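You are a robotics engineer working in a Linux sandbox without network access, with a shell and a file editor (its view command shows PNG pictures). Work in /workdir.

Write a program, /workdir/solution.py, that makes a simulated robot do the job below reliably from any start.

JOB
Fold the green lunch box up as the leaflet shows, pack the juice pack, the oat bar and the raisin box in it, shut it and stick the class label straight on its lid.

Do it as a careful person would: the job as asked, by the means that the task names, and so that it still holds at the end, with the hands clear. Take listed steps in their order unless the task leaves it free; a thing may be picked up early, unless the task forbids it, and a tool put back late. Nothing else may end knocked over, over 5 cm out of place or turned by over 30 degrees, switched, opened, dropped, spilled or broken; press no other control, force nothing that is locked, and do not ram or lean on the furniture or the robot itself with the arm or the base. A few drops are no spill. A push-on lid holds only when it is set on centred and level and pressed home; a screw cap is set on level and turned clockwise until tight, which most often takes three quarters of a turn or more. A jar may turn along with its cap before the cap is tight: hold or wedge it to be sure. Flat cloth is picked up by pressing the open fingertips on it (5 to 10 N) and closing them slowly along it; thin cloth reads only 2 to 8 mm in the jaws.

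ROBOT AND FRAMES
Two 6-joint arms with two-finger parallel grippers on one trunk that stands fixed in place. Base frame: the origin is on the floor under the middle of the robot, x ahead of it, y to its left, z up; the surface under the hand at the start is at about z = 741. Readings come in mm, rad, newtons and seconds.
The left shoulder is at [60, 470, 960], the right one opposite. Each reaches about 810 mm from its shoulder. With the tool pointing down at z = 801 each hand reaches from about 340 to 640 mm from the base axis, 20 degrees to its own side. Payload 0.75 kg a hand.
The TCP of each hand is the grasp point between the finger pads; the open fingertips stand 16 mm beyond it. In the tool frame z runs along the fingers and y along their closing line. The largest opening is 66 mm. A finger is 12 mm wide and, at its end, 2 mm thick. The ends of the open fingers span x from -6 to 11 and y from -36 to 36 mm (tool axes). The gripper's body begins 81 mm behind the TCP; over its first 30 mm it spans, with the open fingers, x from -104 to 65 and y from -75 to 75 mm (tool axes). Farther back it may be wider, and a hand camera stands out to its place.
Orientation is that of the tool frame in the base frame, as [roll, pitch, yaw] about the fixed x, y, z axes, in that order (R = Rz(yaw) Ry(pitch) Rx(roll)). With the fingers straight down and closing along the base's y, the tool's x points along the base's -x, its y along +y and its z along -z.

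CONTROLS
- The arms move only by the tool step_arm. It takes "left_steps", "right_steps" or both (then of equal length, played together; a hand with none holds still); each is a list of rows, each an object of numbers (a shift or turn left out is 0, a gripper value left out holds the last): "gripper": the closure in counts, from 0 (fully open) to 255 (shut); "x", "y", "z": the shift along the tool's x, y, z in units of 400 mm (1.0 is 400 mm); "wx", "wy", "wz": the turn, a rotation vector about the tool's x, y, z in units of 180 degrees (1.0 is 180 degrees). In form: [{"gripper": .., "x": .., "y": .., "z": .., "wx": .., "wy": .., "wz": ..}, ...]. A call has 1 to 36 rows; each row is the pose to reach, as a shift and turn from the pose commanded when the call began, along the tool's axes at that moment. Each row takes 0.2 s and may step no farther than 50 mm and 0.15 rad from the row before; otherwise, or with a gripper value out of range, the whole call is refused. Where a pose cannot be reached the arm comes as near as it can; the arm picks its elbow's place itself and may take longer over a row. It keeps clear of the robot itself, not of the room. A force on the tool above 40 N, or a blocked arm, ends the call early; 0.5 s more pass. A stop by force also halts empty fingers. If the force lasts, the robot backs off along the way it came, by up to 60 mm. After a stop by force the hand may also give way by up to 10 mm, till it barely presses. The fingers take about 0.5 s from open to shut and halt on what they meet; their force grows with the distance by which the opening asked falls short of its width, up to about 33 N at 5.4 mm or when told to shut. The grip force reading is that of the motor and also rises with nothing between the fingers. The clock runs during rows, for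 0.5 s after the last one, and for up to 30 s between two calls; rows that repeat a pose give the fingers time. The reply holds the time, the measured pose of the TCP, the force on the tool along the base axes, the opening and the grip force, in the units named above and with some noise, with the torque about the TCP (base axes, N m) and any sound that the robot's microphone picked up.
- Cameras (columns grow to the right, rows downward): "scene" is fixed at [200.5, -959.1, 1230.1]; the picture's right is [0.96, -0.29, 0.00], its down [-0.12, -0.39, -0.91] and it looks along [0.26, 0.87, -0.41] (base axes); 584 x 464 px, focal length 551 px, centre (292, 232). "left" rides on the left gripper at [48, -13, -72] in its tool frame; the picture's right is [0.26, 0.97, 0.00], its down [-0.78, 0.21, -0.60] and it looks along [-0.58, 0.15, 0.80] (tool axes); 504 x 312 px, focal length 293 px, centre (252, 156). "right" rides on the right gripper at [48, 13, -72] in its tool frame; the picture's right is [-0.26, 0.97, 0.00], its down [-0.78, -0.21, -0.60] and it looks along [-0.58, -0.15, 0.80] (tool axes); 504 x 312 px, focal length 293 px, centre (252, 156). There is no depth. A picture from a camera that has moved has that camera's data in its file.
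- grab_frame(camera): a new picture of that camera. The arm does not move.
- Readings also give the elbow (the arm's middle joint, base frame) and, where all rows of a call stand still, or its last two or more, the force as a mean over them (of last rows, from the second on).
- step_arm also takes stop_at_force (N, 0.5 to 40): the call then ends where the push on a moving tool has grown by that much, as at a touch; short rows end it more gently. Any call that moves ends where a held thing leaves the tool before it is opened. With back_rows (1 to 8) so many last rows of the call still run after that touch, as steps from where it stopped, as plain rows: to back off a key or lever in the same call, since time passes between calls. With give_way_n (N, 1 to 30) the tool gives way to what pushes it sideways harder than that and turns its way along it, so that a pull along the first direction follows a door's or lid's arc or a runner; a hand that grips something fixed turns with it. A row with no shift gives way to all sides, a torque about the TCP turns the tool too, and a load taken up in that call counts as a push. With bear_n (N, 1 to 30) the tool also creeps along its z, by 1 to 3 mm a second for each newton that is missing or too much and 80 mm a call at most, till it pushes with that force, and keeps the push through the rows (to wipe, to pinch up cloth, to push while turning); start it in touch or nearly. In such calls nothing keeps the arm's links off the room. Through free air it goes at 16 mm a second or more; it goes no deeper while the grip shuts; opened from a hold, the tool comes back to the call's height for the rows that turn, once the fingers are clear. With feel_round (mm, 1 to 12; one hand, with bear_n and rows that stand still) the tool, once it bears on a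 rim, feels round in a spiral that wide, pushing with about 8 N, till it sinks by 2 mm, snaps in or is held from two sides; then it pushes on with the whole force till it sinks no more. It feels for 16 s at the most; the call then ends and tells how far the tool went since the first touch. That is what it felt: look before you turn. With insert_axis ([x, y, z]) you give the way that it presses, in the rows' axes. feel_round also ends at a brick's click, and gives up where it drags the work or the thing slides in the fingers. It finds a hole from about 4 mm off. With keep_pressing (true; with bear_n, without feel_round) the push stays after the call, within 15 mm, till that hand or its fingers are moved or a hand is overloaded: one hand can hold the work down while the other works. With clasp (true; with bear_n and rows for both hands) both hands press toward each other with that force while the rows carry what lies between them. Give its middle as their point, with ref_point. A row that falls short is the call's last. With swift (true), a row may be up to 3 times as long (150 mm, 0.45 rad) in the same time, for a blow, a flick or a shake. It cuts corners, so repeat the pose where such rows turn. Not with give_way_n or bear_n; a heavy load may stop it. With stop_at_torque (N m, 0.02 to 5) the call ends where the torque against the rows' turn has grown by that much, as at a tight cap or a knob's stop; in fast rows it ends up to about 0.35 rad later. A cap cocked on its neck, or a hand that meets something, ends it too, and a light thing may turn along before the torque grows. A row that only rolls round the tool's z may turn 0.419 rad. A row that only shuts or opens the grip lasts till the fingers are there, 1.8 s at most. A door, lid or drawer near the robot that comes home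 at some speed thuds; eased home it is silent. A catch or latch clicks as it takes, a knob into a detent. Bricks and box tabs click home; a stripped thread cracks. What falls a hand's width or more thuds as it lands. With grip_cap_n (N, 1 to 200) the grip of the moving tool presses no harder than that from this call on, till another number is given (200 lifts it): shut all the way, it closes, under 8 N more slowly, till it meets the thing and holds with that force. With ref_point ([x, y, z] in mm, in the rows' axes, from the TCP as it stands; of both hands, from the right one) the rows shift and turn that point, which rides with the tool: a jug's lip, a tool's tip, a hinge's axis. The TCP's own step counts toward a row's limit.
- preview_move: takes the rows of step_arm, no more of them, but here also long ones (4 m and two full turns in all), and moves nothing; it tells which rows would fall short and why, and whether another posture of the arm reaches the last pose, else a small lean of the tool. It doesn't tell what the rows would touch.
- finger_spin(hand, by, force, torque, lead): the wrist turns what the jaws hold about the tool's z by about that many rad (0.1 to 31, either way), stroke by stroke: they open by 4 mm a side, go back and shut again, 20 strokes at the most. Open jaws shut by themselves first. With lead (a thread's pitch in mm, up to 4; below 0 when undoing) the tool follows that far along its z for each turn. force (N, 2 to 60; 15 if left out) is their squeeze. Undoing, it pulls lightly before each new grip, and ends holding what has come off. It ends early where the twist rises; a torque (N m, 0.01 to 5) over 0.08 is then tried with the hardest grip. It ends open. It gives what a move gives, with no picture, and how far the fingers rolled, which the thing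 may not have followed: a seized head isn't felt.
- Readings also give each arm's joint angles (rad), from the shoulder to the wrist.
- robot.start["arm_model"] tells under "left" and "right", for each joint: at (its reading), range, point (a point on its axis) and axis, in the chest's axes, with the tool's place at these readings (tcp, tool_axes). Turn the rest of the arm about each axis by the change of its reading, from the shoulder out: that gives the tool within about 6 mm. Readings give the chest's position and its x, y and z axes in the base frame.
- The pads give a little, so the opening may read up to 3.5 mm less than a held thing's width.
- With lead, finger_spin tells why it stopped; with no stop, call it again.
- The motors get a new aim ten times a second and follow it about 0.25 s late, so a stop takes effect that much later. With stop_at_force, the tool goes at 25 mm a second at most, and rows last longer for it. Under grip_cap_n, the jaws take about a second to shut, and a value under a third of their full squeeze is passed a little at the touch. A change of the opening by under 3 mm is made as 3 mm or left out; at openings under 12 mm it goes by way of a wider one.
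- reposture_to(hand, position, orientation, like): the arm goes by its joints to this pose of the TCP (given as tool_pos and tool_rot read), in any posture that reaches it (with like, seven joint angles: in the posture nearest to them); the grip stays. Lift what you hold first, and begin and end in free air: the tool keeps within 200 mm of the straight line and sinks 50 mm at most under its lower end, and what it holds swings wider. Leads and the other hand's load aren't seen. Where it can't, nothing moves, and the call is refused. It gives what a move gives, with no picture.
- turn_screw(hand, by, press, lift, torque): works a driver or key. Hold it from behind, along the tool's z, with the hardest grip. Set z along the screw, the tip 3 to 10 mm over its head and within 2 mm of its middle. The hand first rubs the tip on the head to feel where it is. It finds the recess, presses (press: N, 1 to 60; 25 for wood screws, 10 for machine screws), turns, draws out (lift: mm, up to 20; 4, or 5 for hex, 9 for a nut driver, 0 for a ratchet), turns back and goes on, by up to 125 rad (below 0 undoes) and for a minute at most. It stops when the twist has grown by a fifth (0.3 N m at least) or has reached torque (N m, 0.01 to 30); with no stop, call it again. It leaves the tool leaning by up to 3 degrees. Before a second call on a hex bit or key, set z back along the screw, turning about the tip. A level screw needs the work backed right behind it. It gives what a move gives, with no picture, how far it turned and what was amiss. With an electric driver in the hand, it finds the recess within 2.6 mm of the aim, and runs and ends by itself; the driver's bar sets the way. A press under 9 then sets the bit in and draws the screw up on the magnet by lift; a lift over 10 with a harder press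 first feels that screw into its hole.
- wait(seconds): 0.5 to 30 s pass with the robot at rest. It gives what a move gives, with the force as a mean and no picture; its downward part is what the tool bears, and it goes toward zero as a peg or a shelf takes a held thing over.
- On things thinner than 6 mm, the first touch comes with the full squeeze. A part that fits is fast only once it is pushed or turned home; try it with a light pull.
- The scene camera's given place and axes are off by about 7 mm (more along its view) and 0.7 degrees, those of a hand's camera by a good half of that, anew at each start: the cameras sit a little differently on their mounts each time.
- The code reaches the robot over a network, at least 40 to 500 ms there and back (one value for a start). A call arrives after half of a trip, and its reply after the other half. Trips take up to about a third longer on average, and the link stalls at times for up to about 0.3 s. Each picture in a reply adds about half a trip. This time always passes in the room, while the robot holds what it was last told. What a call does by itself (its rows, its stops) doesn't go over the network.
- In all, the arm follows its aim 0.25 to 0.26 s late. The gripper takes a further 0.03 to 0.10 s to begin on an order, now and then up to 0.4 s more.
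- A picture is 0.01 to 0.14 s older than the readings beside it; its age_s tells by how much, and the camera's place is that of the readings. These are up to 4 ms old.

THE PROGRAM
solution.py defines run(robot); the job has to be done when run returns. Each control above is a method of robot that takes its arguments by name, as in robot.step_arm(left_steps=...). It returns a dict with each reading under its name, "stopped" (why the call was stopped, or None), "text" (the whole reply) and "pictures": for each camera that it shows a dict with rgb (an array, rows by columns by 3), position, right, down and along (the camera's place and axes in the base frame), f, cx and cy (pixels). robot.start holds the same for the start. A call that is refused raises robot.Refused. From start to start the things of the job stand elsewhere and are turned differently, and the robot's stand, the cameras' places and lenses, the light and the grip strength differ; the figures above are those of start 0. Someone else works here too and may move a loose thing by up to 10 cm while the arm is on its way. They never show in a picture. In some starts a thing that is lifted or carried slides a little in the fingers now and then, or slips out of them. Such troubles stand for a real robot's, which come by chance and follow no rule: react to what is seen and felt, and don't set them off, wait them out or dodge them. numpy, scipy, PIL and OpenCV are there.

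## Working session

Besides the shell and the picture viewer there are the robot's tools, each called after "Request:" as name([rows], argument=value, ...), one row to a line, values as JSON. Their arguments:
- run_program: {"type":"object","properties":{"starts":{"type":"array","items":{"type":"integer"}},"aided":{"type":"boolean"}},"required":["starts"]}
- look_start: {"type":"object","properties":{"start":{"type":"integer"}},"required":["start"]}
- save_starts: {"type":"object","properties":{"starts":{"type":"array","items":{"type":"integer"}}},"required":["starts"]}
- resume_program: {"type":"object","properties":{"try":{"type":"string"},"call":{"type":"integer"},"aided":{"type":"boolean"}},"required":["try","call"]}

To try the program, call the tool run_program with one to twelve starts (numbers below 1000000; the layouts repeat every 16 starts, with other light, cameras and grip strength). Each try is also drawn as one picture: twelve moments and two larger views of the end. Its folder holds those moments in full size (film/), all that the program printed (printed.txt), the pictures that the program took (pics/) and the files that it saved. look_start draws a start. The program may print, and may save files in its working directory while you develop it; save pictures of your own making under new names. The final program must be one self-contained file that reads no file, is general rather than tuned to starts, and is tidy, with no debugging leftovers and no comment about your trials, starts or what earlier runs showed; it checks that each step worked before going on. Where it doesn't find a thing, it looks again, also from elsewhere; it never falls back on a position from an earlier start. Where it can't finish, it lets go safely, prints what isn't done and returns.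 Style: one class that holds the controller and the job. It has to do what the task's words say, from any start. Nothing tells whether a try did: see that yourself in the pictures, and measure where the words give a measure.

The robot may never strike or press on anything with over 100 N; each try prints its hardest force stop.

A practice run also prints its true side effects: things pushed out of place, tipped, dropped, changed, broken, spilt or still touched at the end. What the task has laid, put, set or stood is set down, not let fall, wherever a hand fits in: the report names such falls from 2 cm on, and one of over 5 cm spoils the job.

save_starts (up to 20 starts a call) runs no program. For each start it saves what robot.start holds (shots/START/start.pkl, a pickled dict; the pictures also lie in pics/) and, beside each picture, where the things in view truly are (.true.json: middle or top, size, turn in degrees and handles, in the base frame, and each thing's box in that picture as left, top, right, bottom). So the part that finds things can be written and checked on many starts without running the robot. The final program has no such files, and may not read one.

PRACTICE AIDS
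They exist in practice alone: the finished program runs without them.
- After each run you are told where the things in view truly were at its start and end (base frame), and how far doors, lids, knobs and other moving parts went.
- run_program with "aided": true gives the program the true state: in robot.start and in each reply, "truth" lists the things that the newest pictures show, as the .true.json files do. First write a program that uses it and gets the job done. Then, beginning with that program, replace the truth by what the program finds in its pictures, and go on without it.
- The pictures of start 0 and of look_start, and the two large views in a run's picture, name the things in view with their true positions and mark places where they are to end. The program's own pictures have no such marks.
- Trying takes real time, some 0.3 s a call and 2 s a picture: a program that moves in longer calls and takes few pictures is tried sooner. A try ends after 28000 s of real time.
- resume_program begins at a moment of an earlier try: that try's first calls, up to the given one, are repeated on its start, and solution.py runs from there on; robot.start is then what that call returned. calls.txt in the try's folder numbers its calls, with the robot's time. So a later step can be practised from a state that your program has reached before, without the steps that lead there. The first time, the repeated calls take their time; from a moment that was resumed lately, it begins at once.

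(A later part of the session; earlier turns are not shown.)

```bash
cd /workdir && cat dev/src/30_sight.py dev/src/40_plan.py
```

```text
    # ---- Seeing: one Kalman estimate of the box, the joint offsets and the cameras' mounts ----

    def snap(self, camera):
        return self.prepare(camera, self.robot.grab_frame(camera=camera)['pictures'][camera])

    def prepare(self, camera, picture):
        """A picture with its colours balanced, and what is needed to draw the scene into it."""
        rgb = cv2.GaussianBlur(np.float32(picture['rgb']), (0, 0), 0.7)
        grey = rgb[(rgb.min(2) > 50) & (rgb.max(2) < 245) & (rgb[..., 1] < 1.12 * rgb[..., 0]) & (rgb.min(2) > 0.6 * rgb.max(2))]
        if len(grey) > 10000:
            self.casts[camera].append(np.median(grey / grey[:, 1:2], axis=0))
        rgb /= np.median(self.casts[camera] or [np.ones(3)], axis=0)
        red, green, blue = np.moveaxis(rgb, 2, 0)
        excess = np.minimum(green - red, 3 * (green - blue))
        card = np.clip((excess / (green + 8) - 0.06) / 0.28, 0, 1)
        mount = frame(np.array(picture['position'], float), np.array(picture['along']), np.array(picture['down']))
        joints = {hand: self.read_joints(hand) for hand in HANDS}
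        if camera in HANDS:
            mount = inv(self.forward(camera, joints[camera])) @ mount
        return SimpleNamespace(
            camera=camera, rgb=rgb, excess=excess, card=card, mount=mount, joints=joints, jitter=np.zeros(6),
            vote=(2 * card - 1) * np.clip((rgb.max(2) - 30) / 25, 0, 1), focal=picture['f'],
            centre=vec(picture['cx'], picture['cy']) - 0.5, widths={hand: self.reply[hand + '_gripper_width'] for hand in HANDS})

    def eye(self, view, state=None):
        """The camera's true pose and focal length."""
        errors = (self.state if state is None else state)[BLOCK[view.camera]:][:13]
        mount = errors[6:12] + view.jitter
        pose = view.mount @ shift(mount[3:]) @ turn(mount[:3])
        if view.camera in HANDS:
            pose = self.forward(view.camera, view.joints[view.camera] + np.radians(errors[:6])) @ pose
        return pose, view.focal * (1 + errors[12] / 100)

    def project(self, view, points, state=None):
        pose, focal = self.eye(view, state)
        local = (points - pose[:3, 3]) @ pose[:3, :3]
        return view.centre + focal * local[..., :2] / np.maximum(local[..., 2:], 1.0)

    def on_level(self, view, pixels, height):
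        """The points at this height that the pixels show."""
        pose, focal = self.eye(view)
        rays = np.insert((pixels - view.centre) / focal, 2, 1, axis=-1) @ pose[:3, :3].T
        return pose[:3, 3] + rays * (height - pose[2, 3]) / np.minimum(rays[..., 2:], -1e-3)

    @staticmethod
    def sample(image, pixels):
        pixels = np.float32(pixels)
        return cv2.remap(image, pixels[..., 0], pixels[..., 1], cv2.INTER_LINEAR)

    @staticmethod
    def in_picture(view, pixels, border=4):
        return ((pixels > border) & (pixels < np.array(view.card.shape[::-1]) - 1 - border)).all(-1)

    def screened(self, view, points, state=None, without=()):
        """Which points the robot or the other things may hide in this view."""
        state = self.state if state is None else state
        eye = self.eye(view, state)[0][:3, 3]
        result = self.hidden(eye, points, self.room_bodies(without), 4)
        for hand in HANDS:
            q = view.joints[hand] + np.radians(state[BLOCK[hand]:][:6])
            bodies = self.arm_bodies(hand, q, view.widths[hand])
            if hand == view.camera:
                result |= self.hidden(eye, points, bodies[-2:], 2.5)
            else:
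                result |= self.hidden(eye, points, bodies + [(self.pedestal, shift(SHOULDER[hand]))], 8)
        return result

    def edges(self, view, state, names):
        """Points on those rims of the panels' green faces that stand out, with their pixels and normals in the picture."""
        eye = self.eye(view, state)[0][:3, 3]
        poses = self.panel_poses(state)
        parts = []
        for name in names:
            panel, pose = self.panels[name], poses[name]
            inside = apply(inv(pose), eye)[2] > CARD / 2
            used = panel.cut | (not inside and abs(state[panel.index]) > 45) & (panel.outward @ panel.out < -0.99)
            outward = panel.outward[used] @ pose[:3, :3].T
            moved_by = np.zeros((used.sum(), STATES))
            moved_by[:, list(range(CREASES.start)) + panel.chain] = 1
            near, far = (apply(pose, panel.rim[used] + face * CARD * Z) for face in (inside, not inside))
            parts.append((near, far, outward, np.cross(outward, pose[:3, 2]), moved_by))
        points, far, outward, along, moved_by = (np.vstack(part) for part in zip(*parts))
        pixels, behind, inner, ahead = self.project(view, np.array([points, far, points - 25 * outward, points + along]), state)
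        normals = unit(ahead - pixels)[:, ::-1] * (1, -1)
        depth = ((pixels - inner) * normals).sum(1)
        normals *= np.sign(depth)[:, None]
        distinct = self.sample(self.silhouette(view, state), (pixels + 3.5 * normals)[None])[0] == 0
        distinct |= ((behind - pixels) * normals).sum(1) > 1.2
        kept = np.flatnonzero(distinct & self.in_picture(view, pixels) & (np.abs(depth) > 3) & (norm(points - eye, axis=1) > 45))
        both = np.vstack([points[kept], points[kept] - outward[kept] * 75 / np.abs(depth[kept, None])])
        covered = self.hidden(eye, both + 0.5 * unit(eye - both), self.box_bodies(state)).reshape(2, -1).any(0)
        kept = kept[~covered & ~self.screened(view, points[kept], state)]
        weights = np.minimum(1, norm(ahead - pixels, axis=1))
        return points[kept], pixels[kept], normals[kept], weights[kept], moved_by[kept]

    def silhouette(self, view, state):
        mask = np.zeros(view.card.shape, np.uint8)
        for body, pose in self.box_bodies(state):
            pixels = np.clip(self.project(view, apply(pose, body.corners), state), -4000, 4000)
            cv2.fillConvexPoly(mask, cv2.convexHull(np.int32(np.round(4 * pixels))), 1, shift=2)
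        return mask

    def match(self, view, pixels, normals, scale):
        """How far along each normal the green ends, and how clearly."""
        steps = np.arange(-8, 9)
        lines = pixels[:, None] + scale * steps[:, None] * normals[:, None]
        card = self.sample(view.card, lines)
        drop = (card[:, :-3] + card[:, 1:-2] - card[:, 2:-1] - card[:, 3:]) / 2 * self.in_picture(view, lines[:, 3:], 0)
        places = steps[1:-2] + 0.5
        if scale > 1:
            drop *= self.sample(view.vote, lines)[:, 3:] < -0.5
        best = (drop / (1 + (places / 5) ** 2)).argmax(1)
        offsets = places[best]
        if scale == 1:
            fall = np.maximum(-np.diff(self.sample(view.excess, lines)), 1e-3) ** 2
            fall *= np.abs(steps[1:] - 0.5 - offsets[:, None]) <= 2
            offsets = (fall * (steps[1:] - 0.5)).sum(1) / fall.sum(1)
        return scale * offsets, drop[np.arange(len(best)), best]

    def twists(self, view, state):
        """For each entry of the estimate and of the view's jitter, the motion (turn, shift) that it stands for."""
        twists = np.zeros((STATES + 6, 6))

        def about(axis, point):
            return np.radians(np.r_[axis, np.cross(point, axis)])

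        twists[:3, 3:] = np.eye(3)
        twists[YAW] = about(Z, state[:3])
        for name, pose in self.panel_poses(state).items():
            panel, way = (self.panels['back'], -1) if name == 'floor' else (self.panels[name], 1)
            twists[self.panels[name].index] = about(way * pose[:3, :3] @ panel.axis, apply(pose, panel.pivot))
        first, pose = BLOCK[view.camera], self.eye(view, state)[0]
        if view.camera in HANDS:
            links = self.links(view.camera, view.joints[view.camera] + np.radians(state[first:first + 6]))
            twists[first:first + 6] = [about(link[:3, axis], link[:3, 3]) for link, axis in zip(links, JOINT_AXES)]
        twists[first + 6:first + 9] = [about(axis, pose[:3, 3]) for axis in pose[:3, :3].T]
        twists[first + 9:first + 12, 3:] = pose[:3, :3].T
        twists[STATES:] = twists[first + 6:first + 12]
        return twists

    def residuals(self, view, state, names, scale):
        """The misfit of the box's edges in pixels, their weights, and how the estimate moves them."""
        points, pixels, normals, weights, moved_by = self.edges(view, state, names)
        if not len(points):
            return np.zeros(0), np.zeros(0), np.zeros((0, STATES + 6))
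        offsets, clearness = self.match(view, pixels, normals, scale)
        weights = weights * (clearness > (0.5 if scale > 1 else 0.2))
        if scale > 1:
            weights *= self.sample(self.silhouette(view, state), (pixels + (8 + scale) * normals)[None])[0] == 0
        pose, focal = self.eye(view, state)
        slant = ((pixels - view.centre) * normals).sum(1)
        pull = np.c_[focal * normals, -slant] @ pose[:3, :3].T / ((points - pose[:3, 3]) @ pose[:3, 2])[:, None]
        moved_by[:, CREASES.stop:] = -1
        slopes = np.c_[np.cross(points, pull), pull] @ self.twists(view, state).T * np.c_[moved_by, -np.ones((len(points), 6))]
        slopes[:, BLOCK[view.camera] + 12] = slant / 100
        return offsets, weights, slopes

    def fit(self, views, state, scales, names):
        """Refines a guess against the views, from coarse to fine, held by what was known before."""
        size = STATES + 6 * len(views)
        known = np.diag(np.r_[np.zeros(STATES), np.tile([0.08] * 3 + [0.4] * 3, len(views)) ** -2.0])
        known[:STATES, :STATES] = inv(self.covariance)
        before, guess = (np.r_[values, np.zeros(size - STATES)] for values in (self.state, state))
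        for scale in scales:
            parts = []
            for i, view in enumerate(views):
                own = STATES + 6 * i + np.arange(6)
                view.jitter = guess[own]
                offsets, weights, slopes = self.residuals(view, guess[:STATES], names, scale)
                wide = np.zeros((len(offsets), size))
                wide[:, np.r_[:STATES, own]] = slopes
                parts.append((offsets, weights, wide))
            offsets, weights, slopes = (np.concatenate(part) for part in zip(*parts))
            step = np.zeros(size)
            for tolerance in (4, 2, 1, 1):
                trust = weights / (1 + ((offsets - slopes @ step) / (tolerance * scale)) ** 2) ** 2 / (1.5 * scale) ** 2
                information = known + slopes.T * trust @ slopes
                step = np.linalg.solve(information, slopes.T @ (trust * offsets) + known @ (before - guess))
            guess = guess + step
        return guess[:STATES], inv(information)[:STATES, :STATES]

    def agreement(self, view, state, names, tolerance=2.5):
        """The length of rim that should show, and how much of it does."""
        _, pixels, normals, weights, _ = self.edges(view, state, names)
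        if not len(pixels):
            return np.zeros(2)
        offsets, clearness = self.match(view, pixels, normals, 1)
        weights = weights * (self.sample(view.rgb, (pixels - 3 * normals)[None])[0].max(1) > 35)
        return vec(weights.sum(), weights @ (np.clip(clearness / 0.25, 0, 1) * np.exp(-0.5 * (offsets / tolerance) ** 2)))

    def likeness(self, views, state):
        """How well a guess explains the views, by area and by edges."""
        return sum((view.vote * self.silhouette(view, state)).sum() + self.agreement(view, state, self.panels) @ (-25, 60)
                   for view in views)

    def search(self, views, state, reach, yaws):
        """The place on the table, within reach of the guess, where the box covers most green."""
        state = state.copy()
        points = apply(inv(self.footing(state)), self.cloud(self.box_bodies(state)))
        points = points[self.random.choice(len(points), 300, replace=False)]
        for span, turns in ((reach, yaws), (reach / 8, np.arange(-8, 9, 2))):
            places = state[:3] + corners(*[np.linspace(-span, span, 25)] * 2, (0,))
            turns = state[YAW] + turns
            scores = np.array([sum(self.sample(view.vote, self.project(view, places[:, None] + apply(turn(Z, yaw), points))).sum(1)
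                                   for view in views) for yaw in turns])
            i, j = np.unravel_index(scores.argmax(), scores.shape)
            state[:3], state[YAW] = places[j], turns[i]
        return state

    def direction(self, *names):
        """The change of the estimate in which these creases move together."""
        return np.eye(STATES)[[self.panels[name].index for name in names]].sum(0)

    def loosen(self, slide=6.0, bend=2.0):
        """Allows for what a touch may have done to the box."""
        doubt = np.zeros(STATES)
        doubt[[BOX_X, BOX_Y, YAW]] = slide, slide, slide / 2
        doubt[TIPPED:CREASES.stop] = np.where(np.abs(self.state[TIPPED:CREASES.stop]) > 4, bend, bend / 2)
        self.covariance += np.diag(doubt ** 2)

    def observe(self, views, doubts=(), scales=(5, 2.5, 1, 1)):
        """Updates the estimate from the views. A doubt is (names of creases, lowest, highest angle) to scan over."""
        moving = {self.panels[name].index for names, _, _ in doubts for name in names}
        steady = [name for name, panel in self.panels.items() if not moving & set(panel.chain)]
        for names, _, _ in doubts:
            self.covariance += 20 ** 2 * np.outer(self.direction(*names), self.direction(*names))
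        for lost in (False, True):
            state = self.state
            if lost:
                self.loosen(slide=40)
                state = self.search(views, state, 130, np.arange(-40, 41, 8))
            if doubts:
                state = self.fit(views, state, scales[:-1], steady)[0]
            for names, low, high in list(doubts) * min(len(doubts), 2):
                change = self.direction(*names)
                guesses = [state + change * (angle - state[self.panels[names[0]].index]) for angle in spread(low, high, 3 / len(names))]
                state = max(guesses, key=lambda guess: self.likeness(views, guess))
            state, covariance = self.fit(views, state, scales, self.panels)
            expected, found = sum(self.agreement(view, state, self.panels) for view in views)
            self.quality = (expected, found)
            if found > max(0.6 * expected, 15):
                self.state, self.covariance = state, covariance
                return True
        return False

    # ---- Planning ----

    def obstacles(self, hand, without=(), other_posture=None):
        """Points on everything but the box and this arm."""
        other = HANDS[hand == 'left']
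        other_arm = self.arm_bodies(other, self.posture(other) if other_posture is None else other_posture, OPEN)
        return self.cloud(self.room_bodies(without) + other_arm + [(self.pedestal, shift(SHOULDER[hand]))])

    def clearance(self, hand, q, opening, points):
        """How far the arm, with what it carries, keeps from the points, the table and itself."""
        bodies = self.arm_bodies(hand, q, opening)
        bodies += [(body, bodies[0][1] @ pose) for body, pose in self.load]
        lowest = min(apply(pose, body.corners)[:, 2].min() for body, pose in bodies)
        return min(lowest - self.state[TABLE], self.gap(bodies, points), self.gap(bodies[4:6], self.cloud(bodies[3:4])) + 5)

    def joint_rows(self, hand, start, goal):
        """Postures from start to goal, near enough to each other to be rows."""
        poses = [self.forward(hand, q) for q in np.linspace(start, goal, 9)]
        need = max(max(norm(b[:3, 3] - a[:3, 3]) / 34, norm(turn_between(a, b)) / 6.2) for a, b in zip(poses, poses[1:]))
        return np.linspace(start, goal, int(max(8 * need, np.abs(goal - start).max() / 0.25)) + 2)[1:]

    def route(self, hand, goal, opening):
        """A clear way to a posture, through raised postures if need be."""
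        start = self.aim[hand] + self.offsets(hand)
        points = np.vstack([self.obstacles(hand), self.cloud(self.box_bodies())])
        ends = [self.clearance(hand, q, opening, points) - 2 for q in (start, goal)]
        for attempt in range(60):
            vias = [q - min(0.15 * attempt, 0.6) * vec(0, 1, 0, 0, 0, 0) + (attempt > 4) * self.random.normal(0, 0.2, 6)
                    for q in (start, goal)]
            if attempt > 4:
                vias = [q + (via - q) * self.random.uniform(0.3, 1.3) for q, via in zip((start, goal), vias)]
            stops = [start] + [np.clip(via, JOINT_LOW, JOINT_HIGH) for via in vias if attempt] + [goal]
            qs = np.vstack([self.joint_rows(hand, a, b) for a, b in zip(stops, stops[1:])])
            if all(self.clearance(hand, qs[i], opening, points) > min(18, ends[0] + 3 * i, ends[1] + 3 * max(len(qs) - 2 - i, 0))
                   for i in self.random.permutation(len(qs))):
                return qs
        raise Setback('there is no clear way for the arm')

    def travel(self, hand, goal, opening=None):
        """Takes a hand to a true posture and makes it the working hand."""
        if hand != self.hand:
            self.park(self.hand)
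        opening = self.opening[hand] if opening is None else opening
        qs = self.route(hand, goal, opening) - self.offsets(hand)
        self.hand = hand
        self.drive(hand, qs, [opening] * len(qs))
        if hand in self.adrift or np.abs(self.read_joints(hand) - qs[-1]).max() > 0.2:
            self.reposture(hand, qs[-1])

    def park(self, hand):
        if np.abs(self.posture(hand) - PARKED).max() > 0.15:
            self.hand = hand
            self.travel(hand, PARKED, OPEN)

    def look(self, target, toward=Z, distance=210.0, insist=4.0, hand=None, roll=None):
        """A hand camera's picture of the target, from as near to the given side as is handy."""
        hand = hand or self.hand
        sides = [unit(toward)] + [vec(cos(a) * cos(e), sin(a) * cos(e), sin(e)) for e in (78, 60, 42) for a in range(0, 360, 30)]
        cameras = np.array([frame(target + distance * side, -side, vec(1, 0.1, 0.01)) @ turn(Z, spin)
                            for side in sides for spin in range(0, 360, 30)])
        qs = self.inverse(hand, cameras @ inv(MOUNT[hand]), 1)
        cost = norm(qs - self.posture(hand), axis=1) + insist * norm(cameras[:, :3, 2] + unit(toward), axis=1)
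        if roll is not None:
            cost += 2 * np.abs(qs[:, 5] - roll)
        points = np.vstack([self.obstacles(hand), self.cloud(self.box_bodies())])
        for i in np.argsort(cost):
            if self.joint_room(qs[i:i + 1]) > 0 and self.clearance(hand, qs[i], OPEN, points) > 22:
                self.travel(hand, qs[i], OPEN)
                return self.snap(hand)
        raise Setback('there is no place to look from')

    @staticmethod
    def at_tip(pose, opening, finger=0):
        """The waypoint that puts the tip of a finger (-1 or 1), or the point between the tips, at a pose."""
        return pose @ shift(-TIP - finger * opening / 2 * Y), opening

    def stroke_is_clear(self, hand, qs, openings, things, panels):
        """The whole hand keeps off the things; all but the fingers keeps off the table and these panels."""
        return all(self.gap(self.arm_bodies(hand, qs[i], openings[i]), things) > 7 and self.clearance(hand, qs[i], None, panels) > 0.5
                   for i in self.random.permutation(len(qs)))

    def choose(self, make, variants, moving=(), touching=(), margin=0.0):
        """The hand, first posture and variant for a stroke. make(**variant) gives its legs, each a list of waypoints."""
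        panels = self.cloud(self.box_bodies(without=moving) or [(self.plate, np.eye(4))])
        options = []
        for rank, variant in enumerate(variants):
            poses, openings = self.course(make(**variant))
            for hand, bend in itertools.product(self.workers, (1, -1)):
                qs = self.inverse(hand, poses, bend)
                room = self.joint_room(qs)
                if room > margin:
                    cost = 0.2 * rank / len(variants) - min(room, 0.25) + 0.01 * norm(qs[0] - self.posture(hand))
                    options.append((cost, hand, qs, openings, variant))
        for _, hand, qs, openings, variant in sorted(options, key=lambda option: option[0]):
            if self.stroke_is_clear(hand, qs, openings, self.obstacles(hand, touching, PARKED), panels):
                return hand, qs[0], variant
        return None

    def begin(self, make, variants, moving=(), touching=(), may_shift=True):
        """Brings a hand to the start of a stroke, checks that the box is still there, and gives the stroke's legs."""
        for _ in range(8):
            choice = self.choose(make, variants, moving, touching)
            if choice is None:
                if not may_shift:
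                    break
                self.make_way(make, variants, moving, touching)
                continue
            hand, q, variant = choice
            planned, opening = make(**variant)['enter'][0]
            self.travel(hand, q, opening)
            self.loosen(1.0, 0.5)
            if not self.observe([self.snap(hand)], scales=(2.5, 1, 1)):
                self.review()
                continue
            self.variant, legs = variant, make(**variant)
            if norm(legs['enter'][0][0][:3, 3] - planned[:3, 3]) < 15:
                return legs
        raise Setback('the hand cannot get at the box')

    def review(self, doubts=(), slide=6.0):
        """Looks what a stroke has done to the box, from more sides if the first look leaves it in doubt."""
        self.loosen(slide)
        views = [self.snap('scene'), self.snap(self.hand)]
        for attempt in range(4):
            if self.observe(views, doubts):
                return
            toward = apply(turn(Z, self.state[YAW] + 50 * (-1) ** attempt), vec(0, -0.5, 1))
            hand_view = self.look(apply(self.footing(), vec(0, 20, 30)), toward, 260)
            views = [self.snap('scene'), hand_view]
        raise Setback('the box cannot be made out')

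    def course(self, legs):
        """The poses and openings of a whole stroke, in coarse steps."""
        waypoints = sum(legs.values(), [])
        return self.rows(waypoints[:1] + waypoints, swing=12)

    def placed(self, place):
        """The estimate with the box at another place (x, y, yaw)."""
        state = self.state.copy()
        state[PLACE] = place
        return state

    def elbow_room(self, places):
        """For each place, how far the box would keep from the other things, and its floor from the table's edge."""
        own = apply(inv(self.footing()), self.cloud(self.box_bodies()))[::5]
        others = cKDTree(self.cloud(self.room_bodies()))
        room = []
        for place in places:
            footing = self.footing(self.placed(place))
            inside = apply(inv(self.table) @ footing, self.panels['floor'].body.corners)[:, 0].min()
            room.append(min(others.query(apply(footing, own), distance_upper_bound=40)[0].min(), inside))
        return np.array(room)

    def make_way(self, make, variants, moving, touching):
        """Shifts the box to the nearest place where the stroke can be made."""
        state, here = self.state, self.state[PLACE]
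        handles = self.handles()
        steps = corners(*[np.arange(-240, 241, 30)] * 2, np.arange(-180, 180, 15) if handles else (0,))
        moves = np.array([self.footing(self.placed(here + step)) for step in steps]) @ inv(self.footing())
        room = np.full(len(steps), -1.0)
        for variant in variants:
            poses = moves[:, None] @ np.array(self.course(make(**variant))[0])
            for hand, bend in itertools.product(self.workers, (1, -1)):
                room = np.maximum(room, self.joint_room(self.inverse(hand, poses, bend)))
        cost = norm(steps * (1, 1, 2), axis=1) - 800 * np.minimum(room, 0.25)
        least = min(self.elbow_room([here])[0] - 3, 22)
        for i in np.argsort(cost):
            places = here + np.outer(spread(0, 1, 20 / (1 + norm(steps[i] * (1, 1, 3)))), steps[i])
            if room[i] < 0.08 or self.elbow_room(places[-1:])[0] < least or self.elbow_room(places).min() < least:
                continue
            self.state = self.placed(places[-1])
            possible = self.choose(make, variants, moving, touching, 0.08)
            self.state = state
            if possible and any(self.slide(places[:1 + len(places) // parts], handles) for parts in (1, 2)):
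                return
        raise Setback('there is no room to turn the box')
```

```bash
cd /workdir && cat dev/src/50_survey.py dev/src/60_fold.py dev/harness.py dev/build.py dev/last_test.py dev/o.sh
```

```text
    # ---- Finding the things ----

    def wake(self):
        """Raises both hands; this also tells exactly what pose they are commanded to."""
        for hand in HANDS:
            self.reposture(hand, self.read_joints(hand) - vec(0, 0.15, 0, 0, 0, 0))

    def find_blank(self):
        view = self.snap('scene')
        _, _, sizes, middles = cv2.connectedComponentsWithStats(np.uint8(view.vote > 0))
        self.state[:3] = self.on_level(view, middles[1 + sizes[1:, 4].argmax()], self.state[TABLE])
        self.state = self.search([view], self.state, 200, np.arange(0, 360, 10))
        return self.observe([view])

    def calibrate(self, hand):
        """Looks at the blank from many postures, which shows the arm's joint offsets."""
        home = bearing(SHOULDER[hand] - self.state[:3])
        for spot, side, rise, distance, roll in (((0, 50), 0, 65, 330, 0), ((-120, 0), 70, 45, 200, -1.2), ((-90, 140), 160, 65, 180, -2.6),
                                                 ((110, 110), 0, 80, 170, -2.6), ((130, -50), -90, 45, 180, 0), ((-110, -80), -70, 45, 170, 1.4),
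                                                 ((120, 60), 90, 70, 170, 2.6), ((-120, 70), 0, 50, 170, 1.2)):
            toward = vec(cos(home + side) * cos(rise), sin(home + side) * cos(rise), sin(rise))
            view = self.look(apply(self.footing(), vec(*spot, 0)), toward, distance, hand=hand, roll=roll)
            self.observe([view], scales=(8, 5, 2.5, 1, 1))

    # ---- Folding ----

    def across(self, name, along=0.0, flip=1, pitch=0.0, base=None):
        """Gives a maker of waypoints in the plane across a crease.

        Its point is (outward, upward) from the crease, and its lean is the direction from the
        fingertips to the wrist, counted like the crease's angle. Pitch leans the hand along the crease.
        """
        panel = self.panels[name]
        base = self.panel_poses()[panel.parent] if base is None else base
        plane = np.array([panel.out, Z])

        def waypoint(point, lean, opening, finger=0):
            back = polar(1, lean) @ plane
            origin = panel.pivot + along * panel.axis + point @ plane + 4.9 * abs(sin(pitch)) * back
            pose = frame(origin, -back * cos(pitch) - panel.axis * sin(pitch), flip * polar(1, lean + 90) @ plane)
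            return self.at_tip(base @ pose, opening, finger * flip)
        return waypoint

    def carried_by(self, name):
        return [key for key, panel in self.panels.items() if self.panels[name].index in panel.chain]

    @staticmethod
    def spring_back(peak):
        """The angle that a crease keeps of the largest that it was bent to."""
        return 0.58 * peak - 7

    def pinch_legs(self, name, tilt, dip, squeeze=4.2, **place):
        at = self.across(name, base=self.footing(), **place)
        length, angle = self.panels[name].length, max(self.angle(name), 0)
        slant = min(angle + dip, 16)
        lean = 90 + angle - slant
        heel = vec(-4.6, CARD / 2)
        span = length * (cos(slant) - 0.06 * sin(slant)) - heel[0]
        wide = min(span + 4, OPEN)
        return dict(enter=[at(heel + polar(height, lean), lean, wide, INNER) for height in (75, 6 + length * sin(slant))],
                    touch=[at(heel + polar(1, lean), lean, wide, INNER)],
                    press=[at(heel, lean, wide, INNER)],
                    lift=[at(heel, a, span - squeeze - 3.3 * ((a - lean + 15) // 22), INNER)
                          for a in (lean, lean, *spread(lean, 90 + tilt, 7.6))],
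                    leave=[at(heel + (0, 3), 85 + tilt, span - 4, INNER), at(heel + (0, 6), 110, wide, INNER),
                           at(heel + (15, 0) + polar(80, 110), 110, OPEN, INNER)])

    def pinch(self, name, alongs, enough=19):
        """Bends a flat panel up: one finger pins the card behind the crease, the other lifts the edge."""
        for dip in (2.4, 2.0, 2.8, 1.5, 2.4, 3.3, 1.0, 2.0):
            if self.angle(name) > enough:
                return
            variants = choices(tilt=(50, 40), dip=(dip,), along=alongs, pitch=(0, 12, -12), flip=(1, -1))
            legs = self.begin(partial(self.pinch_legs, name), variants, self.carried_by(name))
            push = 22 if self.angle(name) < 5 else 16
            self.move(legs['enter'], stride=15)
            self.settle(legs['enter'][-1], 1.2)
            with contextlib.suppress(Setback):
                self.move(legs['touch'], stride=4)
                self.move(legs['press'], dwell=2, push=push)
                self.move(legs['lift'], swing=8, push=0.7 * push)
            self.move(legs['leave'])
            self.state = self.bent({name: self.angle(name) + 20})
            self.review([([name], 0, 50)])
        raise Setback(f'the {name} does not come off the table')

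    def holds_card(self):
        if not 1.0 < self.width() < 4.2:
            raise Setback('the card is not in the fingers')

    def grip_legs(self, name, edge, heading, flip, poses, slacks=(), axis=None, depth=17.0, opening=30.0):
        """Takes a panel by its faces at a point of its edge, with the wrist toward heading, and leads it through poses.

        With slack, the hand stays behind the panel by that angle about the axis, and only the outer fingertip pushes it.
        """
        grip = frame(vec(*edge, CARD / 2), -vec(*polar(1, heading), 0), flip * Z)
        first = poses[0] @ grip
        first[:3, 3] = apply(self.panel_poses()[name], grip[:3, 3])
        aside = first @ shift(-flip * np.clip((first[2, 3] - self.state[TABLE] - 12) / 2, 5, opening / 2) * Y)
        reach = min(depth, (aside[2, 3] - self.state[TABLE] - 4) / max(-first[2, 2], 0.01))
        grip = grip @ shift(depth * Z)
        axis = self.panels[name].axis if axis is None else axis
        back = shift(-CARD / 2 * Z) @ grip
        lead = [self.at_tip(pose @ turn(axis, -slack, back[:3, 3]) @ back, 4 + depth * sin(min(slack, 90)) + slack / 15, OUTER * flip)
                if slack else self.at_tip(pose @ grip, 0) for pose, slack in itertools.zip_longest(poses, slacks)]
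        return dict(enter=[self.at_tip(aside @ shift(ahead * Z), wide, OUTER * flip)
                           for ahead, wide in ((-50, opening + 20), (-12, opening), (reach, opening))],
                    grip=[self.at_tip(blend(first @ shift(reach * Z), poses[0] @ grip, 0.7), 9), lead[0]],
                    lead=lead[1:],
                    leave=[self.at_tip(poses[-1] @ grip @ shift(-out * Z), wide)
                           for out, wide in ((0, 12), (0, 24), (depth + 12, 24), (depth + 55, OPEN))])

    def lead(self, legs):
        self.move(legs['enter'], stride=12)
        self.move(legs['grip'], stride=8, dwell=2)
        self.move(legs['lead'])
        self.move(legs['leave'])

    def handles(self):
        """The raised panels by which the box can be led: name, point of the edge, heading, angle."""
        found = []
        if self.angle('front') > 16:
            angles = [self.angle('front')] if self.angle('front') > 50 else (90, 65, 40)
            found += [('front', (x, -112.7), -90 + lean, angle) for lean in (0, 25, -25) for angle in angles for x in (35, -35)]
        return found

    def slide_legs(self, places, handle, flip):
        name, edge, heading, angle = handle
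        poses = [self.pose_of(name, {name: a}) for a in spread(max(self.angle(name), 39), angle, 6)]
        poses += [self.footing(self.placed(place)) @ inv(self.footing()) @ poses[-1] for place in places]
        return self.grip_legs(name, edge, heading, flip, poses)

    def drag_legs(self, places, spin):
        spots = [apply(self.footing(self.placed(place)), vec(0, 45, CARD)) for place in places]
        poses = [frame(spot, -Z, vec(*polar(1, spin), 0)) for spot in spots]
        return dict(enter=[self.at_tip(shift(height * Z) @ poses[0], OPEN) for height in (80, 8, 1)],
                    lead=[self.at_tip(pose, OPEN) for pose in poses], leave=[self.at_tip(shift(90 * Z) @ poses[-1], OPEN)])

    def slide(self, places, handles):
        """Slides the box along places, by a raised panel or else under the fingertips. False if no hand can."""
        if handles:
            make, variants = partial(self.slide_legs, places), choices(handle=handles, flip=(1, -1))
        else:
            make, variants = partial(self.drag_legs, places), choices(spin=self.state[YAW] + vec(0, 180))
        if not self.choose(make, variants, self.panels):
            return False
        legs = self.begin(make, variants, self.panels, may_shift=False)
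        if handles:
            self.lead(legs)
            doubts = [([self.variant['handle'][0]], 10, 100)]
        else:
            self.move(legs['enter'], stride=15)
            self.move(legs['lead'][:1], push=8)
            self.move(legs['lead'], stride=15, push=8)
            self.move(legs['lead'][-1:])
            self.move(legs['leave'])
            doubts = []
        self.state = self.placed(places[-1])
        self.review(doubts, slide=12)
        return True

    def wall_legs(self, name, side, peak, flip, lean=0):
        x, ear = SIDES[side], f'{side} back ear'
        rest = self.spring_back(peak) + 4
        if name == 'front':
            over = [(140, 0), (154, 20), (peak, 60), (peak, 60)]
            angles, slacks = through((max(self.angle(name), 38), 0), *over, *over[::-1], (rest, 0)).T
            return self.grip_legs(name, (35 * x, -112.7), -90 + x * lean, flip, [self.pose_of(name, {name: a}) for a in angles], slacks)
        start = max(self.angle(name) + 3, 18)
        keys = (start, max(self.angle(ear), 64 - 1.2 * start)), (90, 5), *[(peak, -12)] * 3, (rest, 5)
        return self.grip_legs(ear, (133 * x, 102), 90 - x * lean, flip, [self.pose_of(ear, {name: a, ear: e}) for a, e in through(*keys)], depth=22)

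    def raise_wall(self, name, variants):
        """Takes a wall by its faces and bends it so far over that it springs back to nearly upright."""
        self.lead(self.begin(partial(self.wall_legs, name), variants, self.carried_by(name)))
        self.state = self.bent({name: self.spring_back(self.variant['peak'])})
        self.review([([name], 0, 100)], slide=12)

    def pose_of(self, name, angles):
        return self.panel_poses(self.bent(angles))[name]

    def ear_legs(self, name, peak, flip, lean, tilt=6):
        """While the ear is turned, the far end of its wall is pressed on the table, so that the box does not turn along."""
        panel = self.panels[name]
        x, y = panel.out[0], self.panels[panel.parent].out[1]
        footing = self.footing()
        keys = (self.angle(name), 0), (90, tilt / 2), *[(peak, tilt)] * 2, (90, tilt / 2), (self.spring_back(peak) + 3, 0)
        poses = [footing @ turn(-x * Y, heel, vec(100 * x, 0, 0)) @ inv(footing) @ self.pose_of(name, {name: angle})
                 for angle, heel in through(*keys)]
        edge = np.interp(lean, (0, 40), (131, 145)) * x, np.interp(lean, (0, 40), (103.5, 95.5)) * y
        return self.grip_legs(name, edge, y * (90 - x * lean), flip, poses, depth=20)

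    def fold_ear(self, name, variants):
        self.lead(self.begin(partial(self.ear_legs, name), variants, [name]))
        self.state = self.bent({name: self.spring_back(self.variant['peak'])})
        self.review([([name], 0, 110)], slide=15)

    def side_legs(self, side, flip, pitch, y, curl=168):
        """Curls a side wall up by its edge, changes over to one fingertip on its back and pushes it down inside."""
        names = [f'{side} {part}' for part in ('outer', 'top', 'inner')]
        x, inner = SIDES[side], names[-1]
        now = vec(*map(self.angle, names))
        start = now + max(38 - now.sum(), 0) * vec(0.6, 0.2, 0.2)
        keys = through((*start, 0), (92, 13, 13, 0), (90, 20, curl - 110, 0), (86, 35, 52, 100))
        legs = self.grip_legs(inner, (221 * x, y), 90 - x * (90 + pitch), flip,
                              [self.pose_of(inner, dict(zip(names, key))) for key in keys], keys[:, 3], depth=16)
        at = self.across(names[0], -x * y, flip, x * pitch, self.footing())

        def pushing(angles, lean, opening=None):
            pose = inv(self.footing()) @ self.pose_of(inner, dict(zip(names, angles)))
            spot = apply(pose, vec(210 * x, 0, 0)) - self.panels[names[0]].pivot
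            return at(vec(x * spot[0], spot[2]), lean, opening or min(58 * cos(angles[0]) + 7 - x * spot[0], OPEN), INNER)

        del legs['leave']
        legs['swap'] = [pushing((86, 35, 52), 74, 5), pushing((87, 36, 54), 104, 5), pushing((88, 37, 55), 104, 62)]
        legs['push'] = [pushing((90, 45, 62), 96), pushing((90, 55, 68), 90), pushing((90, 70, 70), 90), pushing((90, 78, 78), 90)]
        legs['squeeze'] = [at(vec(-3.4, 13), 90, 0)]
        legs['leave'] = [at(vec(-3.4, height), 90, 36) for height in (13, 110)]
        return legs

    def heel_legs(self, side, by, peak, flip, lean=0):
        """Heels the tray over on the crease of a side wall, by the front wall or its ear, so that the table bends the crease."""
        x, outer, ear = SIDES[side], self.panels[f'{side} outer'], f'{side} front ear'
        name, edge = ('front', (60 * x, -112.7)) if by == 'wall' else (ear, (125 * x, -107))
        footing = self.footing()
        now = self.angle('front'), self.angle(ear)
        keys = (*now, 0, 0), (90, 90, 0, 0), (90, 90, 12, 2), (90, 90, peak, 2), (90, 90, peak, 2), (90, 90, 0, 0), (*now, 0, 0)
        poses = [shift(-sink * Z) @ footing @ turn(-outer.axis, heel, outer.pivot) @ inv(footing) @ self.pose_of(name, {'front': wall, ear: e})
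                 for wall, e, heel, sink in through(*keys)]
        return self.grip_legs(name, edge, -90 - x * lean, flip, poses, depth=32)


import builtins,pickle,base64,zlib,time,traceback
np.set_printoptions(precision=1,suppress=True,linewidth=220)
MOCK=None
_out=open('out.txt','w')
def print(*a): builtins.print(*a,file=_out,flush=True)
TN={'front':'front wall','back':'back wall','lid':'lid','flap':'tuck flap'}
for _s in SIDES:
    TN.update({f'{_s} front ear':f'{_s} front ear',f'{_s} back ear':f'{_s} back ear',f'{_s} outer':f'{_s} outer wall',f'{_s} top':f'{_s} wall top',f'{_s} inner':f'{_s} inner wall',f'{_s} wing':f'{_s} lid wing'})
def abbr(n): return ''.join(w[0] for w in n.split()) if ' ' in n else n[:2]
class Spy:
    def __init__(s,r): s.r=r; s.start=r.start; s.Refused=r.Refused; s.n=0; s.truth={}; s.new={}; s.note(r.start); s.log=[]
    def note(s,L):
        s.new={t['name'].replace('green lunch box ',''):t for t in L.get('truth') or []}; s.truth.update(s.new)
    def __getattr__(s,name):
        def call(**k):
            L=getattr(s.r,name)(**k); s.n+=1; s.note(L)
            if name!='grab_frame':
                extra=[l for l in L['text'].split('\n') if not l.startswith(('left_','right_','t:','chest','left joints','right joints','stops so far'))]
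                if extra: print('  !',s.n,' '.join(extra).split(';')[0][:110])
            return L
        return call
KEEP=('aim','adrift','push','variant','command','friction','opening','hand','things','casts','state','covariance','load','workers','table','memory')
class Dev(LunchBoxJob):
    verbose=0; cheat=False
    def __init__(s,robot):
        super().__init__(Spy(robot)); s.obs=[]; s.pics={}; s.ck={}
        if CKPT:
            d=pickle.loads(zlib.decompress(base64.b85decode(CKPT))); s.robot.n=d.pop('n'); s.robot.truth=d.pop('truth'); s.__dict__.update(d)
    def mark(s,name):
        s.ck[name]=pickle.dumps(dict({k:getattr(s,k) for k in KEEP if hasattr(s,k)},n=s.robot.n,truth=s.robot.truth)); print('== MARK',name,s.robot.n,'t',s.reply['t'],'cpu',round(time.process_time()))
    def prepare(s,cam,pic):
        v=super().prepare(cam,pic); v.n=s.robot.n
        s.pics[v.n,cam]=dict(pic={k:x for k,x in pic.items() if k!='rgb'},reply={k:x for k,x in s.reply.items() if k not in('pictures','truth','text','arm_model')},truth=s.robot.new,state=s.state.copy())
        return v
    def brief(s,T=None):
        T=s.robot.new if T is None else T; b=T.get('green lunch box'); o=''
        if b: o='d%s %.1f t%s '%(apply(inv(s.footing()),vec(*b['centre'])-1.5*Z),wrap(b['yaw']-s.state[YAW]),b['tilt'])
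        return o+' '.join('%s=%.0f'%(abbr(n),T[t]['now']) for n,t in TN.items() if t in T and abs(T[t]['now']-s.angle(n))>1.5)
    def observe(s,views,doubts=(),*a,**k):
        s.obs.append(dict(views=[(v.n,v.camera) for v in views],doubts=doubts,a=a,k=k,state=s.state.copy(),cov=s.covariance.copy(),things=pickle.dumps({n:(t.body.corners,t.pose) for n,t in s.things.items()}),casts={c:[np.median(x,0)] if x else [] for c,x in s.casts.items()},truth=dict(s.robot.truth)))
        old=s.state.copy(); ok=super().observe(views,doubts,*a,**k); T={}
        for v in views: T.update(s.pics[v.n,v.camera]['truth'])
        s.obs[-1].update(after=s.state.copy(),seen=T,ok=ok)
        print('obs%d'%(len(s.obs)-1),views[-1].n,''.join(v.camera[0] for v in views),'ok' if ok else 'FAIL','%d/%d'%s.quality[::-1],'mv %.0f %.0f'%(norm((s.state-old)[:2]),(s.state-old)[YAW]),' '.join('%s:%.0f'%(abbr(n) if n!='floor' else 'tip',s.angle(n)) for n,p in s.panels.items() if abs(s.state-old)[p.index]>2),'|',s.brief(T))
        if s.cheat:
            for n,t in TN.items():
                if t in T and abs(T[t]['now']-s.angle(n))>3: s.state[s.panels[n].index]=T[t]['now']
        return ok
    def move(s,w,*a,**k):
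        try: super().move(w,*a,**k)
        finally:
            if s.verbose:
                R=s.footing()[:3,:3]
                print('  mv',s.robot.n,'err',(apply(s.tool(),TIP)-apply(w[-1][0],TIP))@R,'F',(np.array(s.reply[s.hand+'_contact_force'])@R).round(),'w %.0f/%.1f %.0f'%(w[-1][1],s.width(),s.reply[s.hand+'_gripper_force']),s.brief())
    def slide(s,places,h):
        r=super().slide(places,h)
        if r: print('slid',places[-1]-places[0],'to',places[-1],s.variant)
        return r
    def begin(s,make,*a,**k):
        L=super().begin(make,*a,**k); print('begin',s.robot.n,getattr(make,'func',make).__name__,[x for x in getattr(make,'args',[]) if isinstance(x,str)],s.hand,*s.variant.values()); return L
    def why(s,make,variants,moving=(),hand='left',chart=True):
        R=np.arange(260,661,50); A=np.arange(-180,180,10); M=np.full((len(R),len(A)),-1.); PP=s.panel_poses()
        for v in variants:
            poses,_=s.course(make(**v)); B=[(b,p) for p in poses for b in [s.lens[hand]]+s.gripper]
            g={n:s.gap(B,apply(PP[n],s.panels[n].body.cloud)) for n in s.panels if n not in moving}; g['table']=min(apply(p,b.corners)[:,2].min() for b,p in B)-s.state[TABLE]
            bad={n:round(x) for n,x in g.items() if x<1}
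            if bad: print(*v.values(),bad); continue
            mv=np.array([[s.footing(s.placed((60+r,SHOULDER[hand][1],a))) for a in A] for r in R])@inv(s.footing())
            for b in(1,-1): M=np.maximum(M,s.joint_room(s.inverse(hand,mv[:,:,None]@np.array(poses),b)))
        d=s.state[:3]-SHOULDER[hand]; print('    -180     -90      0        90   now r %.0f yaw %.0f'%(norm(d[:2]),wrap(s.state[YAW]-bearing(d))))
        for r,m in zip(R,M):
            if chart and m.max()>0: print(r,''.join('#' if x>.15 else '+' if x>0 else '.' for x in m))
    def true_things(s):
        T=s.robot.truth
        for n,(size,_) in FOOD.items():
            if n in T: s.things[n]=SimpleNamespace(body=solid(corners(*np.outer(size,(-.5,.5)))),pose=shift(T[n]['centre'])@turn(Z,T[n]['yaw']))
        if 'class label' in T:
            t=T['class label']; s.things['feeder']=SimpleNamespace(body=solid(corners((-60,60),(-42,102),(-75,2))),pose=shift(t['centre'])@turn(Z,t['yaw']))
    def true_table(s,i):
        cx,cy,n,d=((346,-134,-7,135),(406,114,31,279),(318,360,54,147),(354,-8,14,157),(355,-97,-1,120),(324,430,55,105),(297,25,12,164),(347,133,12,133),(309,389,52,226),(340,28,14,145),(195,639,54,136),(377,-28,4,115),(413,209,15,194),(417,-10,0,219),(506,25,-13,119),(372,-6,12,211))[i%16]
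        s.table=shift(vec(cx,cy,s.state[TABLE]))@turn(Z,n)@shift(-d*X)
        s.things['leaflet']=SimpleNamespace(body=solid(np.vstack([corners((485,600),(-350,350),(0,)),corners((580,600),(-350,350),(200,))]),20),pose=s.table)
    def angles(s,cam='scene'):
        s.snap(cam); T=s.robot.truth; print('   now',' '.join('%s=%.0f'%(abbr(n),T[t]['now']) for n,t in TN.items() if t in T and abs(T[t]['now'])>2))
def run(robot):
    j=Dev(robot)
    try: test(j)
    except Exception as e: print(*['%s:%d'%(f.name,f.lineno) for f in traceback.extract_tb(e.__traceback__)][1:],repr(e))
    finally:
        j.mark('end'); pickle.dump(dict(obs=j.obs,pics=j.pics,ck=j.ck),open('log.pkl','wb'))
# usage: build.py [try mark] < test.py
import sys,glob,pickle,base64,zlib
src=''.join(open(f).read() for f in sorted(glob.glob('/workdir/dev/src/*.py')))
ck=''
if len(sys.argv)>2:
    d=glob.glob(f'/workdir/runs/{sys.argv[1]}*')[0]; b=pickle.load(open(d+'/log.pkl','rb'))['ck'][sys.argv[2]]
    ck=base64.b85encode(zlib.compress(b)).decode(); print('resume',d.split('/')[-1],pickle.loads(b)['n'])
t=sys.stdin.read(); open('/workdir/dev/last_test.py','w').write(t)
s=src+'\nCKPT=%r\n'%ck+open('/workdir/dev/harness.py').read()+t
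compile(s,'s','exec'); open('/workdir/solution.py','w').write(s)
def roll(j,side,V):
    if MOCK: j.why(partial(j.side_legs,side),V,j.carried_by(side+' outer'))
    L=j.begin(partial(j.side_legs,side),V,j.carried_by(side+' outer')); j.mark('ready')
    def st(tag):
        T=j.robot.truth; b=T['green lunch box']
        print(tag,'w%.1f'%j.width(),'box',apply(inv(j.footing()),vec(*b['centre']))[:2].round(),b['tilt'],*['%s=%.0f'%(abbr(n),T[TN[n]]['now']) for n in TN if n in('front','back') or side in n and 'wing' not in n])
    j.move(L['enter'],stride=12); j.move(L['grip'],stride=8,dwell=2); st('grip')
    k=sum(w==0 for _,w in L['lead'])
    for tag,way,o in [('curl',L['lead'][:k],{}),('slack',L['lead'][k:],{}),('swap',L['swap'],dict(stride=10))]+[('push',[w],dict(stride=6)) for w in L['push']]+[('squeeze',L['squeeze'],dict(stride=8,dwell=3)),('leave',L['leave'],{})]:
        j.move(way,**o); j.snap('scene'); j.snap(j.hand); st(tag)
def heel(j,side,V):
    if MOCK: j.why(partial(j.heel_legs,side),V,j.panels)
    j.lead(j.begin(partial(j.heel_legs,side),V,j.panels)); j.state=j.bent({side+' outer':18}); j.review([([side+' outer'],0,45)],slide=12); j.angles()
def test(j):
    j.cheat=True
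    heel(j,'left',choices(by=('ear',),peak=(50,),flip=(1,-1))); j.mark('h1')
    heel(j,'right',choices(by=('wall',),peak=(50,),flip=(1,-1),lean=(20,))); j.mark('h2')
    roll(j,'left',choices(flip=(-1,1),pitch=(14,),y=(-6,),curl=(150,)))
#!/bin/bash
# o.sh [pattern-to-drop] : out.txt of the latest run(s)
n=$(ls /workdir/runs | sort | tail -1 | cut -d_ -f1)
for d in /workdir/runs/${n}_*; do echo "# $(basename $d)"; grep -Ev "${1:-^obs.* ok }" $d/out.txt | cut -c1-${W:-230}; done
```

View /workdir/start0/pics/000_scene.png

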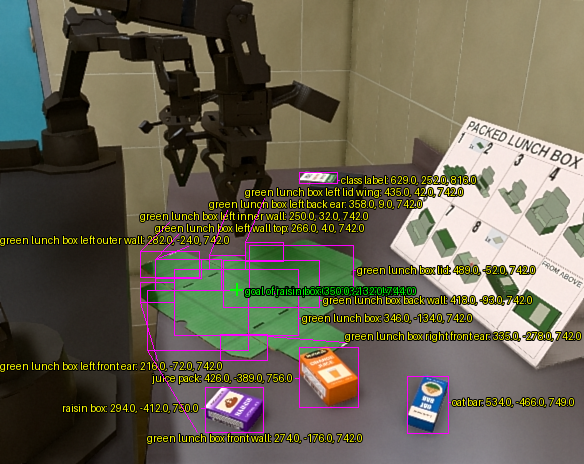

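View /workdir/runs/003_start11/pics/139_right.png

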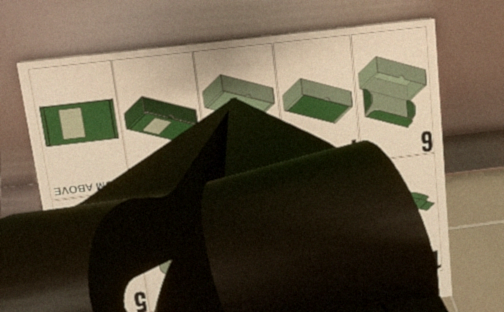

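```bash
cd /workdir/runs && for d in 0{08,09,10,11,12,13,14,15,16,17,18,19,20,21,22}*; do echo "## $d $(wc -l < $d/printed.txt)"; grep -iE "rest|peak|hold|wait" $d/printed.txt | cut -c1-130 | head -14; done 2>/dev/null | head -120
```

```text
## 008_start11 0
## 009_start11 12
## 010_start11 0
## 011_start11 0
## 012_start11 0
## 013_start11 0
## 013_start14 0
## 014_start11 15
## 015_start11 15
## 016_start11 0
## 017_start11 0
## 018_start11 15
    fold(b,h,(80,-54,0),[0,-1,0],-1,max(58,fw()),a,wait=w,psi=-20)
    b.tips(h,[P(a1-back,s)+(60,)],hold=3); quiet(b.tips,h,[P(a1-back,90)]); b.reframe(h)
## 019_start11 15
## 020_start11 15
## 021_start11 18
    fold(b,h,(70,-54,0),[0,-1,0],-1,max(60,fw()),a,wait=w,psi=-38,back=30 if a<100 else 40,s=30)
    quiet(b.tips,h,[P(a0,75)+(66,)]); quiet(b.tips,h,[P(a0,s)],v=10); b.tips(h,[P(a0,s)+(0,)],hold=3)
## 022_start11 15
    fold(b,h,(80,-54,0),[0,-1,0],-1,min(90,fw()+26),a,wait=w,psi=0,back=30 if a<100 else 40,s=30,shift=(30,-55,0) if a==105 else 0
```

```bash
cd /workdir && python - <<'E'
import json
T=json.load(open('shots/12/pics/000_scene.true.json'))
T=T if isinstance(T,list) else T.get('things',T)
for t in T:
    if any(k in t['name'] for k in ('left','lid','flap','front wall','label','juice')) and 'right' not in t['name']: print({k:v for k,v in t.items() if k not in('box',)})
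E
```

```text
{'name': 'juice pack', 'centre': [436.0, -248.0, 750.0], 'size': [45.0, 78.0, 30.0], 'yaw': -49.0, 'tilt': 0, 'foot_top_z': [735.0, 765.0]}
{'name': 'class label', 'centre': [435.0, 546.0, 811.0], 'size': [60.0, 80.0, 0.0], 'yaw': -91.0, 'tilt': 0, 'foot_top_z': [810.0, 811.0]}
{'name': 'green lunch box left back ear', 'centre': [410.0, 353.0, 737.0], 'handles': [[397.0, 366.0, 737.0]], 'moves': 'turns', 'axis': [0.81, 0.58, 0.0], 'pivot': [426.0, 335.0, 737.0], 'now': 0.0, 'shut_open': [90.0, 0.0]}
{'name': 'green lunch box left outer wall', 'centre': [339.0, 313.0, 737.0], 'moves': 'turns', 'axis': [0.81, 0.58, 0.0], 'pivot': [356.0, 289.0, 737.0], 'now': -0.0, 'shut_open': [90.0, 0.0]}
{'name': 'green lunch box left wall top', 'centre': [320.0, 340.0, 737.0], 'moves': 'turns', 'axis': [0.81, 0.58, 0.0], 'pivot': [322.0, 337.0, 737.0], 'now': 0.0, 'shut_open': [90.0, 0.0]}
{'name': 'green lunch box left lid wing', 'centre': [484.0, 393.0, 737.0], 'handles': [[482.0, 416.0, 737.0]], 'moves': 'turns', 'axis': [0.81, 0.58, 0.0], 'pivot': [495.0, 374.0, 737.0], 'now': 0.0, 'shut_open': [90.0, 0.0]}
{'name': 'green lunch box lid', 'centre': [547.0, 305.0, 737.0], 'moves': 'turns', 'axis': [0.58, -0.81, 0.0], 'pivot': [504.0, 274.0, 737.0], 'now': -0.0, 'shut_open': [90.0, 0.0]}
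{'name': 'green lunch box left inner wall', 'centre': [302.0, 365.0, 737.0], 'handles': [[289.0, 382.0, 737.0]], 'moves': 'turns', 'axis': [0.81, 0.58, 0.0], 'pivot': [318.0, 342.0, 737.0], 'now': 0.0, 'shut_open': [90.0, 0.0]}
{'name': 'green lunch box left front ear', 'centre': [277.0, 259.0, 737.0], 'handles': [[270.0, 276.0, 737.0]], 'moves': 'turns', 'axis': [0.81, 0.58, 0.0], 'pivot': [289.0, 238.0, 737.0], 'now': -0.0, 'shut_open': [90.0, 0.0]}
{'name': 'green lunch box front wall', 'centre': [345.0, 161.0, 737.0], 'moves': 'turns', 'axis': [-0.58, 0.81, 0.0], 'pivot': [369.0, 178.0, 737.0], 'now': 0.0, 'shut_open': [90.0, 0.0]}
```

```bash
cd /workdir && cat > /tmp/a.py <<'E'
def test(j):
    j.cheat=True
    L=j.begin(partial(j.wall_legs,'front'),choices(side=list(SIDES),peak=(172,),flip=(1,-1)),j.carried_by('front'))
    v=j.variant; x=SIDES[v['side']]
    def st(tag):
        j.snap('scene'); T=j.robot.truth; b=T['green lunch box']
        print(tag,'w%.1f'%j.width(),'box',apply(inv(j.footing()),vec(*b['centre']))[:2].round(),b['tilt'],*['%s=%.0f'%(abbr(n),T[TN[n]]['now']) for n in TN if 'front' in n],(np.array(j.reply[j.hand+'_contact_force'])).round())
        return T['front wall']['now']
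    def legs(*keys):
        a,s=through(*keys).T
        return j.grip_legs('front',(35*x,-112.7),-90,v['flip'],[j.pose_of('front',{'front':k}) for k in a],s)
    def go(*keys,**o): j.move(legs(*keys)['lead'],**o)
    def free(tag,a):
        p=legs((a,0),(a,0))['lead'][-1][0]
        j.move([(p,50)],dwell=2); r=st(tag); j.move([(p,0)],dwell=2); return r
    a=j.angle('front')
    j.move(L['enter'],stride=12); j.move(L['grip'],stride=8,dwell=2); st('grip')
    for k in range(2):
        go((a,0),(138,0)); st('peak'); go((138,0),(a,0)); free('rest',a)
    go((a,0),*[(138,0),(110,0)]*4,(138,0)); st('osc'); go((138,0),(a,0)); free('rest',a)
    go((a,0),(140,0)); j.reply=j.robot.wait(seconds=30); st('wait'); go((140,0),(a,0)); free('rest',a)
    go((a,0),(140,0),(154,20)); st('154'); go((154,20),(172,60)); st('172'); go((172,60),(178,70)); st('178')
    go((178,70),(178,70),push=8,dwell=2); st('push8'); go((178,70),(178,70),push=18,dwell=2); st('push18')
    go((178,70),(172,60),(154,20),(140,0),(90,0)); free('rest',90)
    for b in (70,55,40):
        go((90,0),(b,0)); st('back'); go((b,0),(72,0)); free('rest',72)
    go((72,0),(138,0)); st('peak'); go((138,0),(80,0)); free('rest',80)
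E
python dev/build.py 036 front < /tmp/a.py
```

```text
resume 036_start12 52
```

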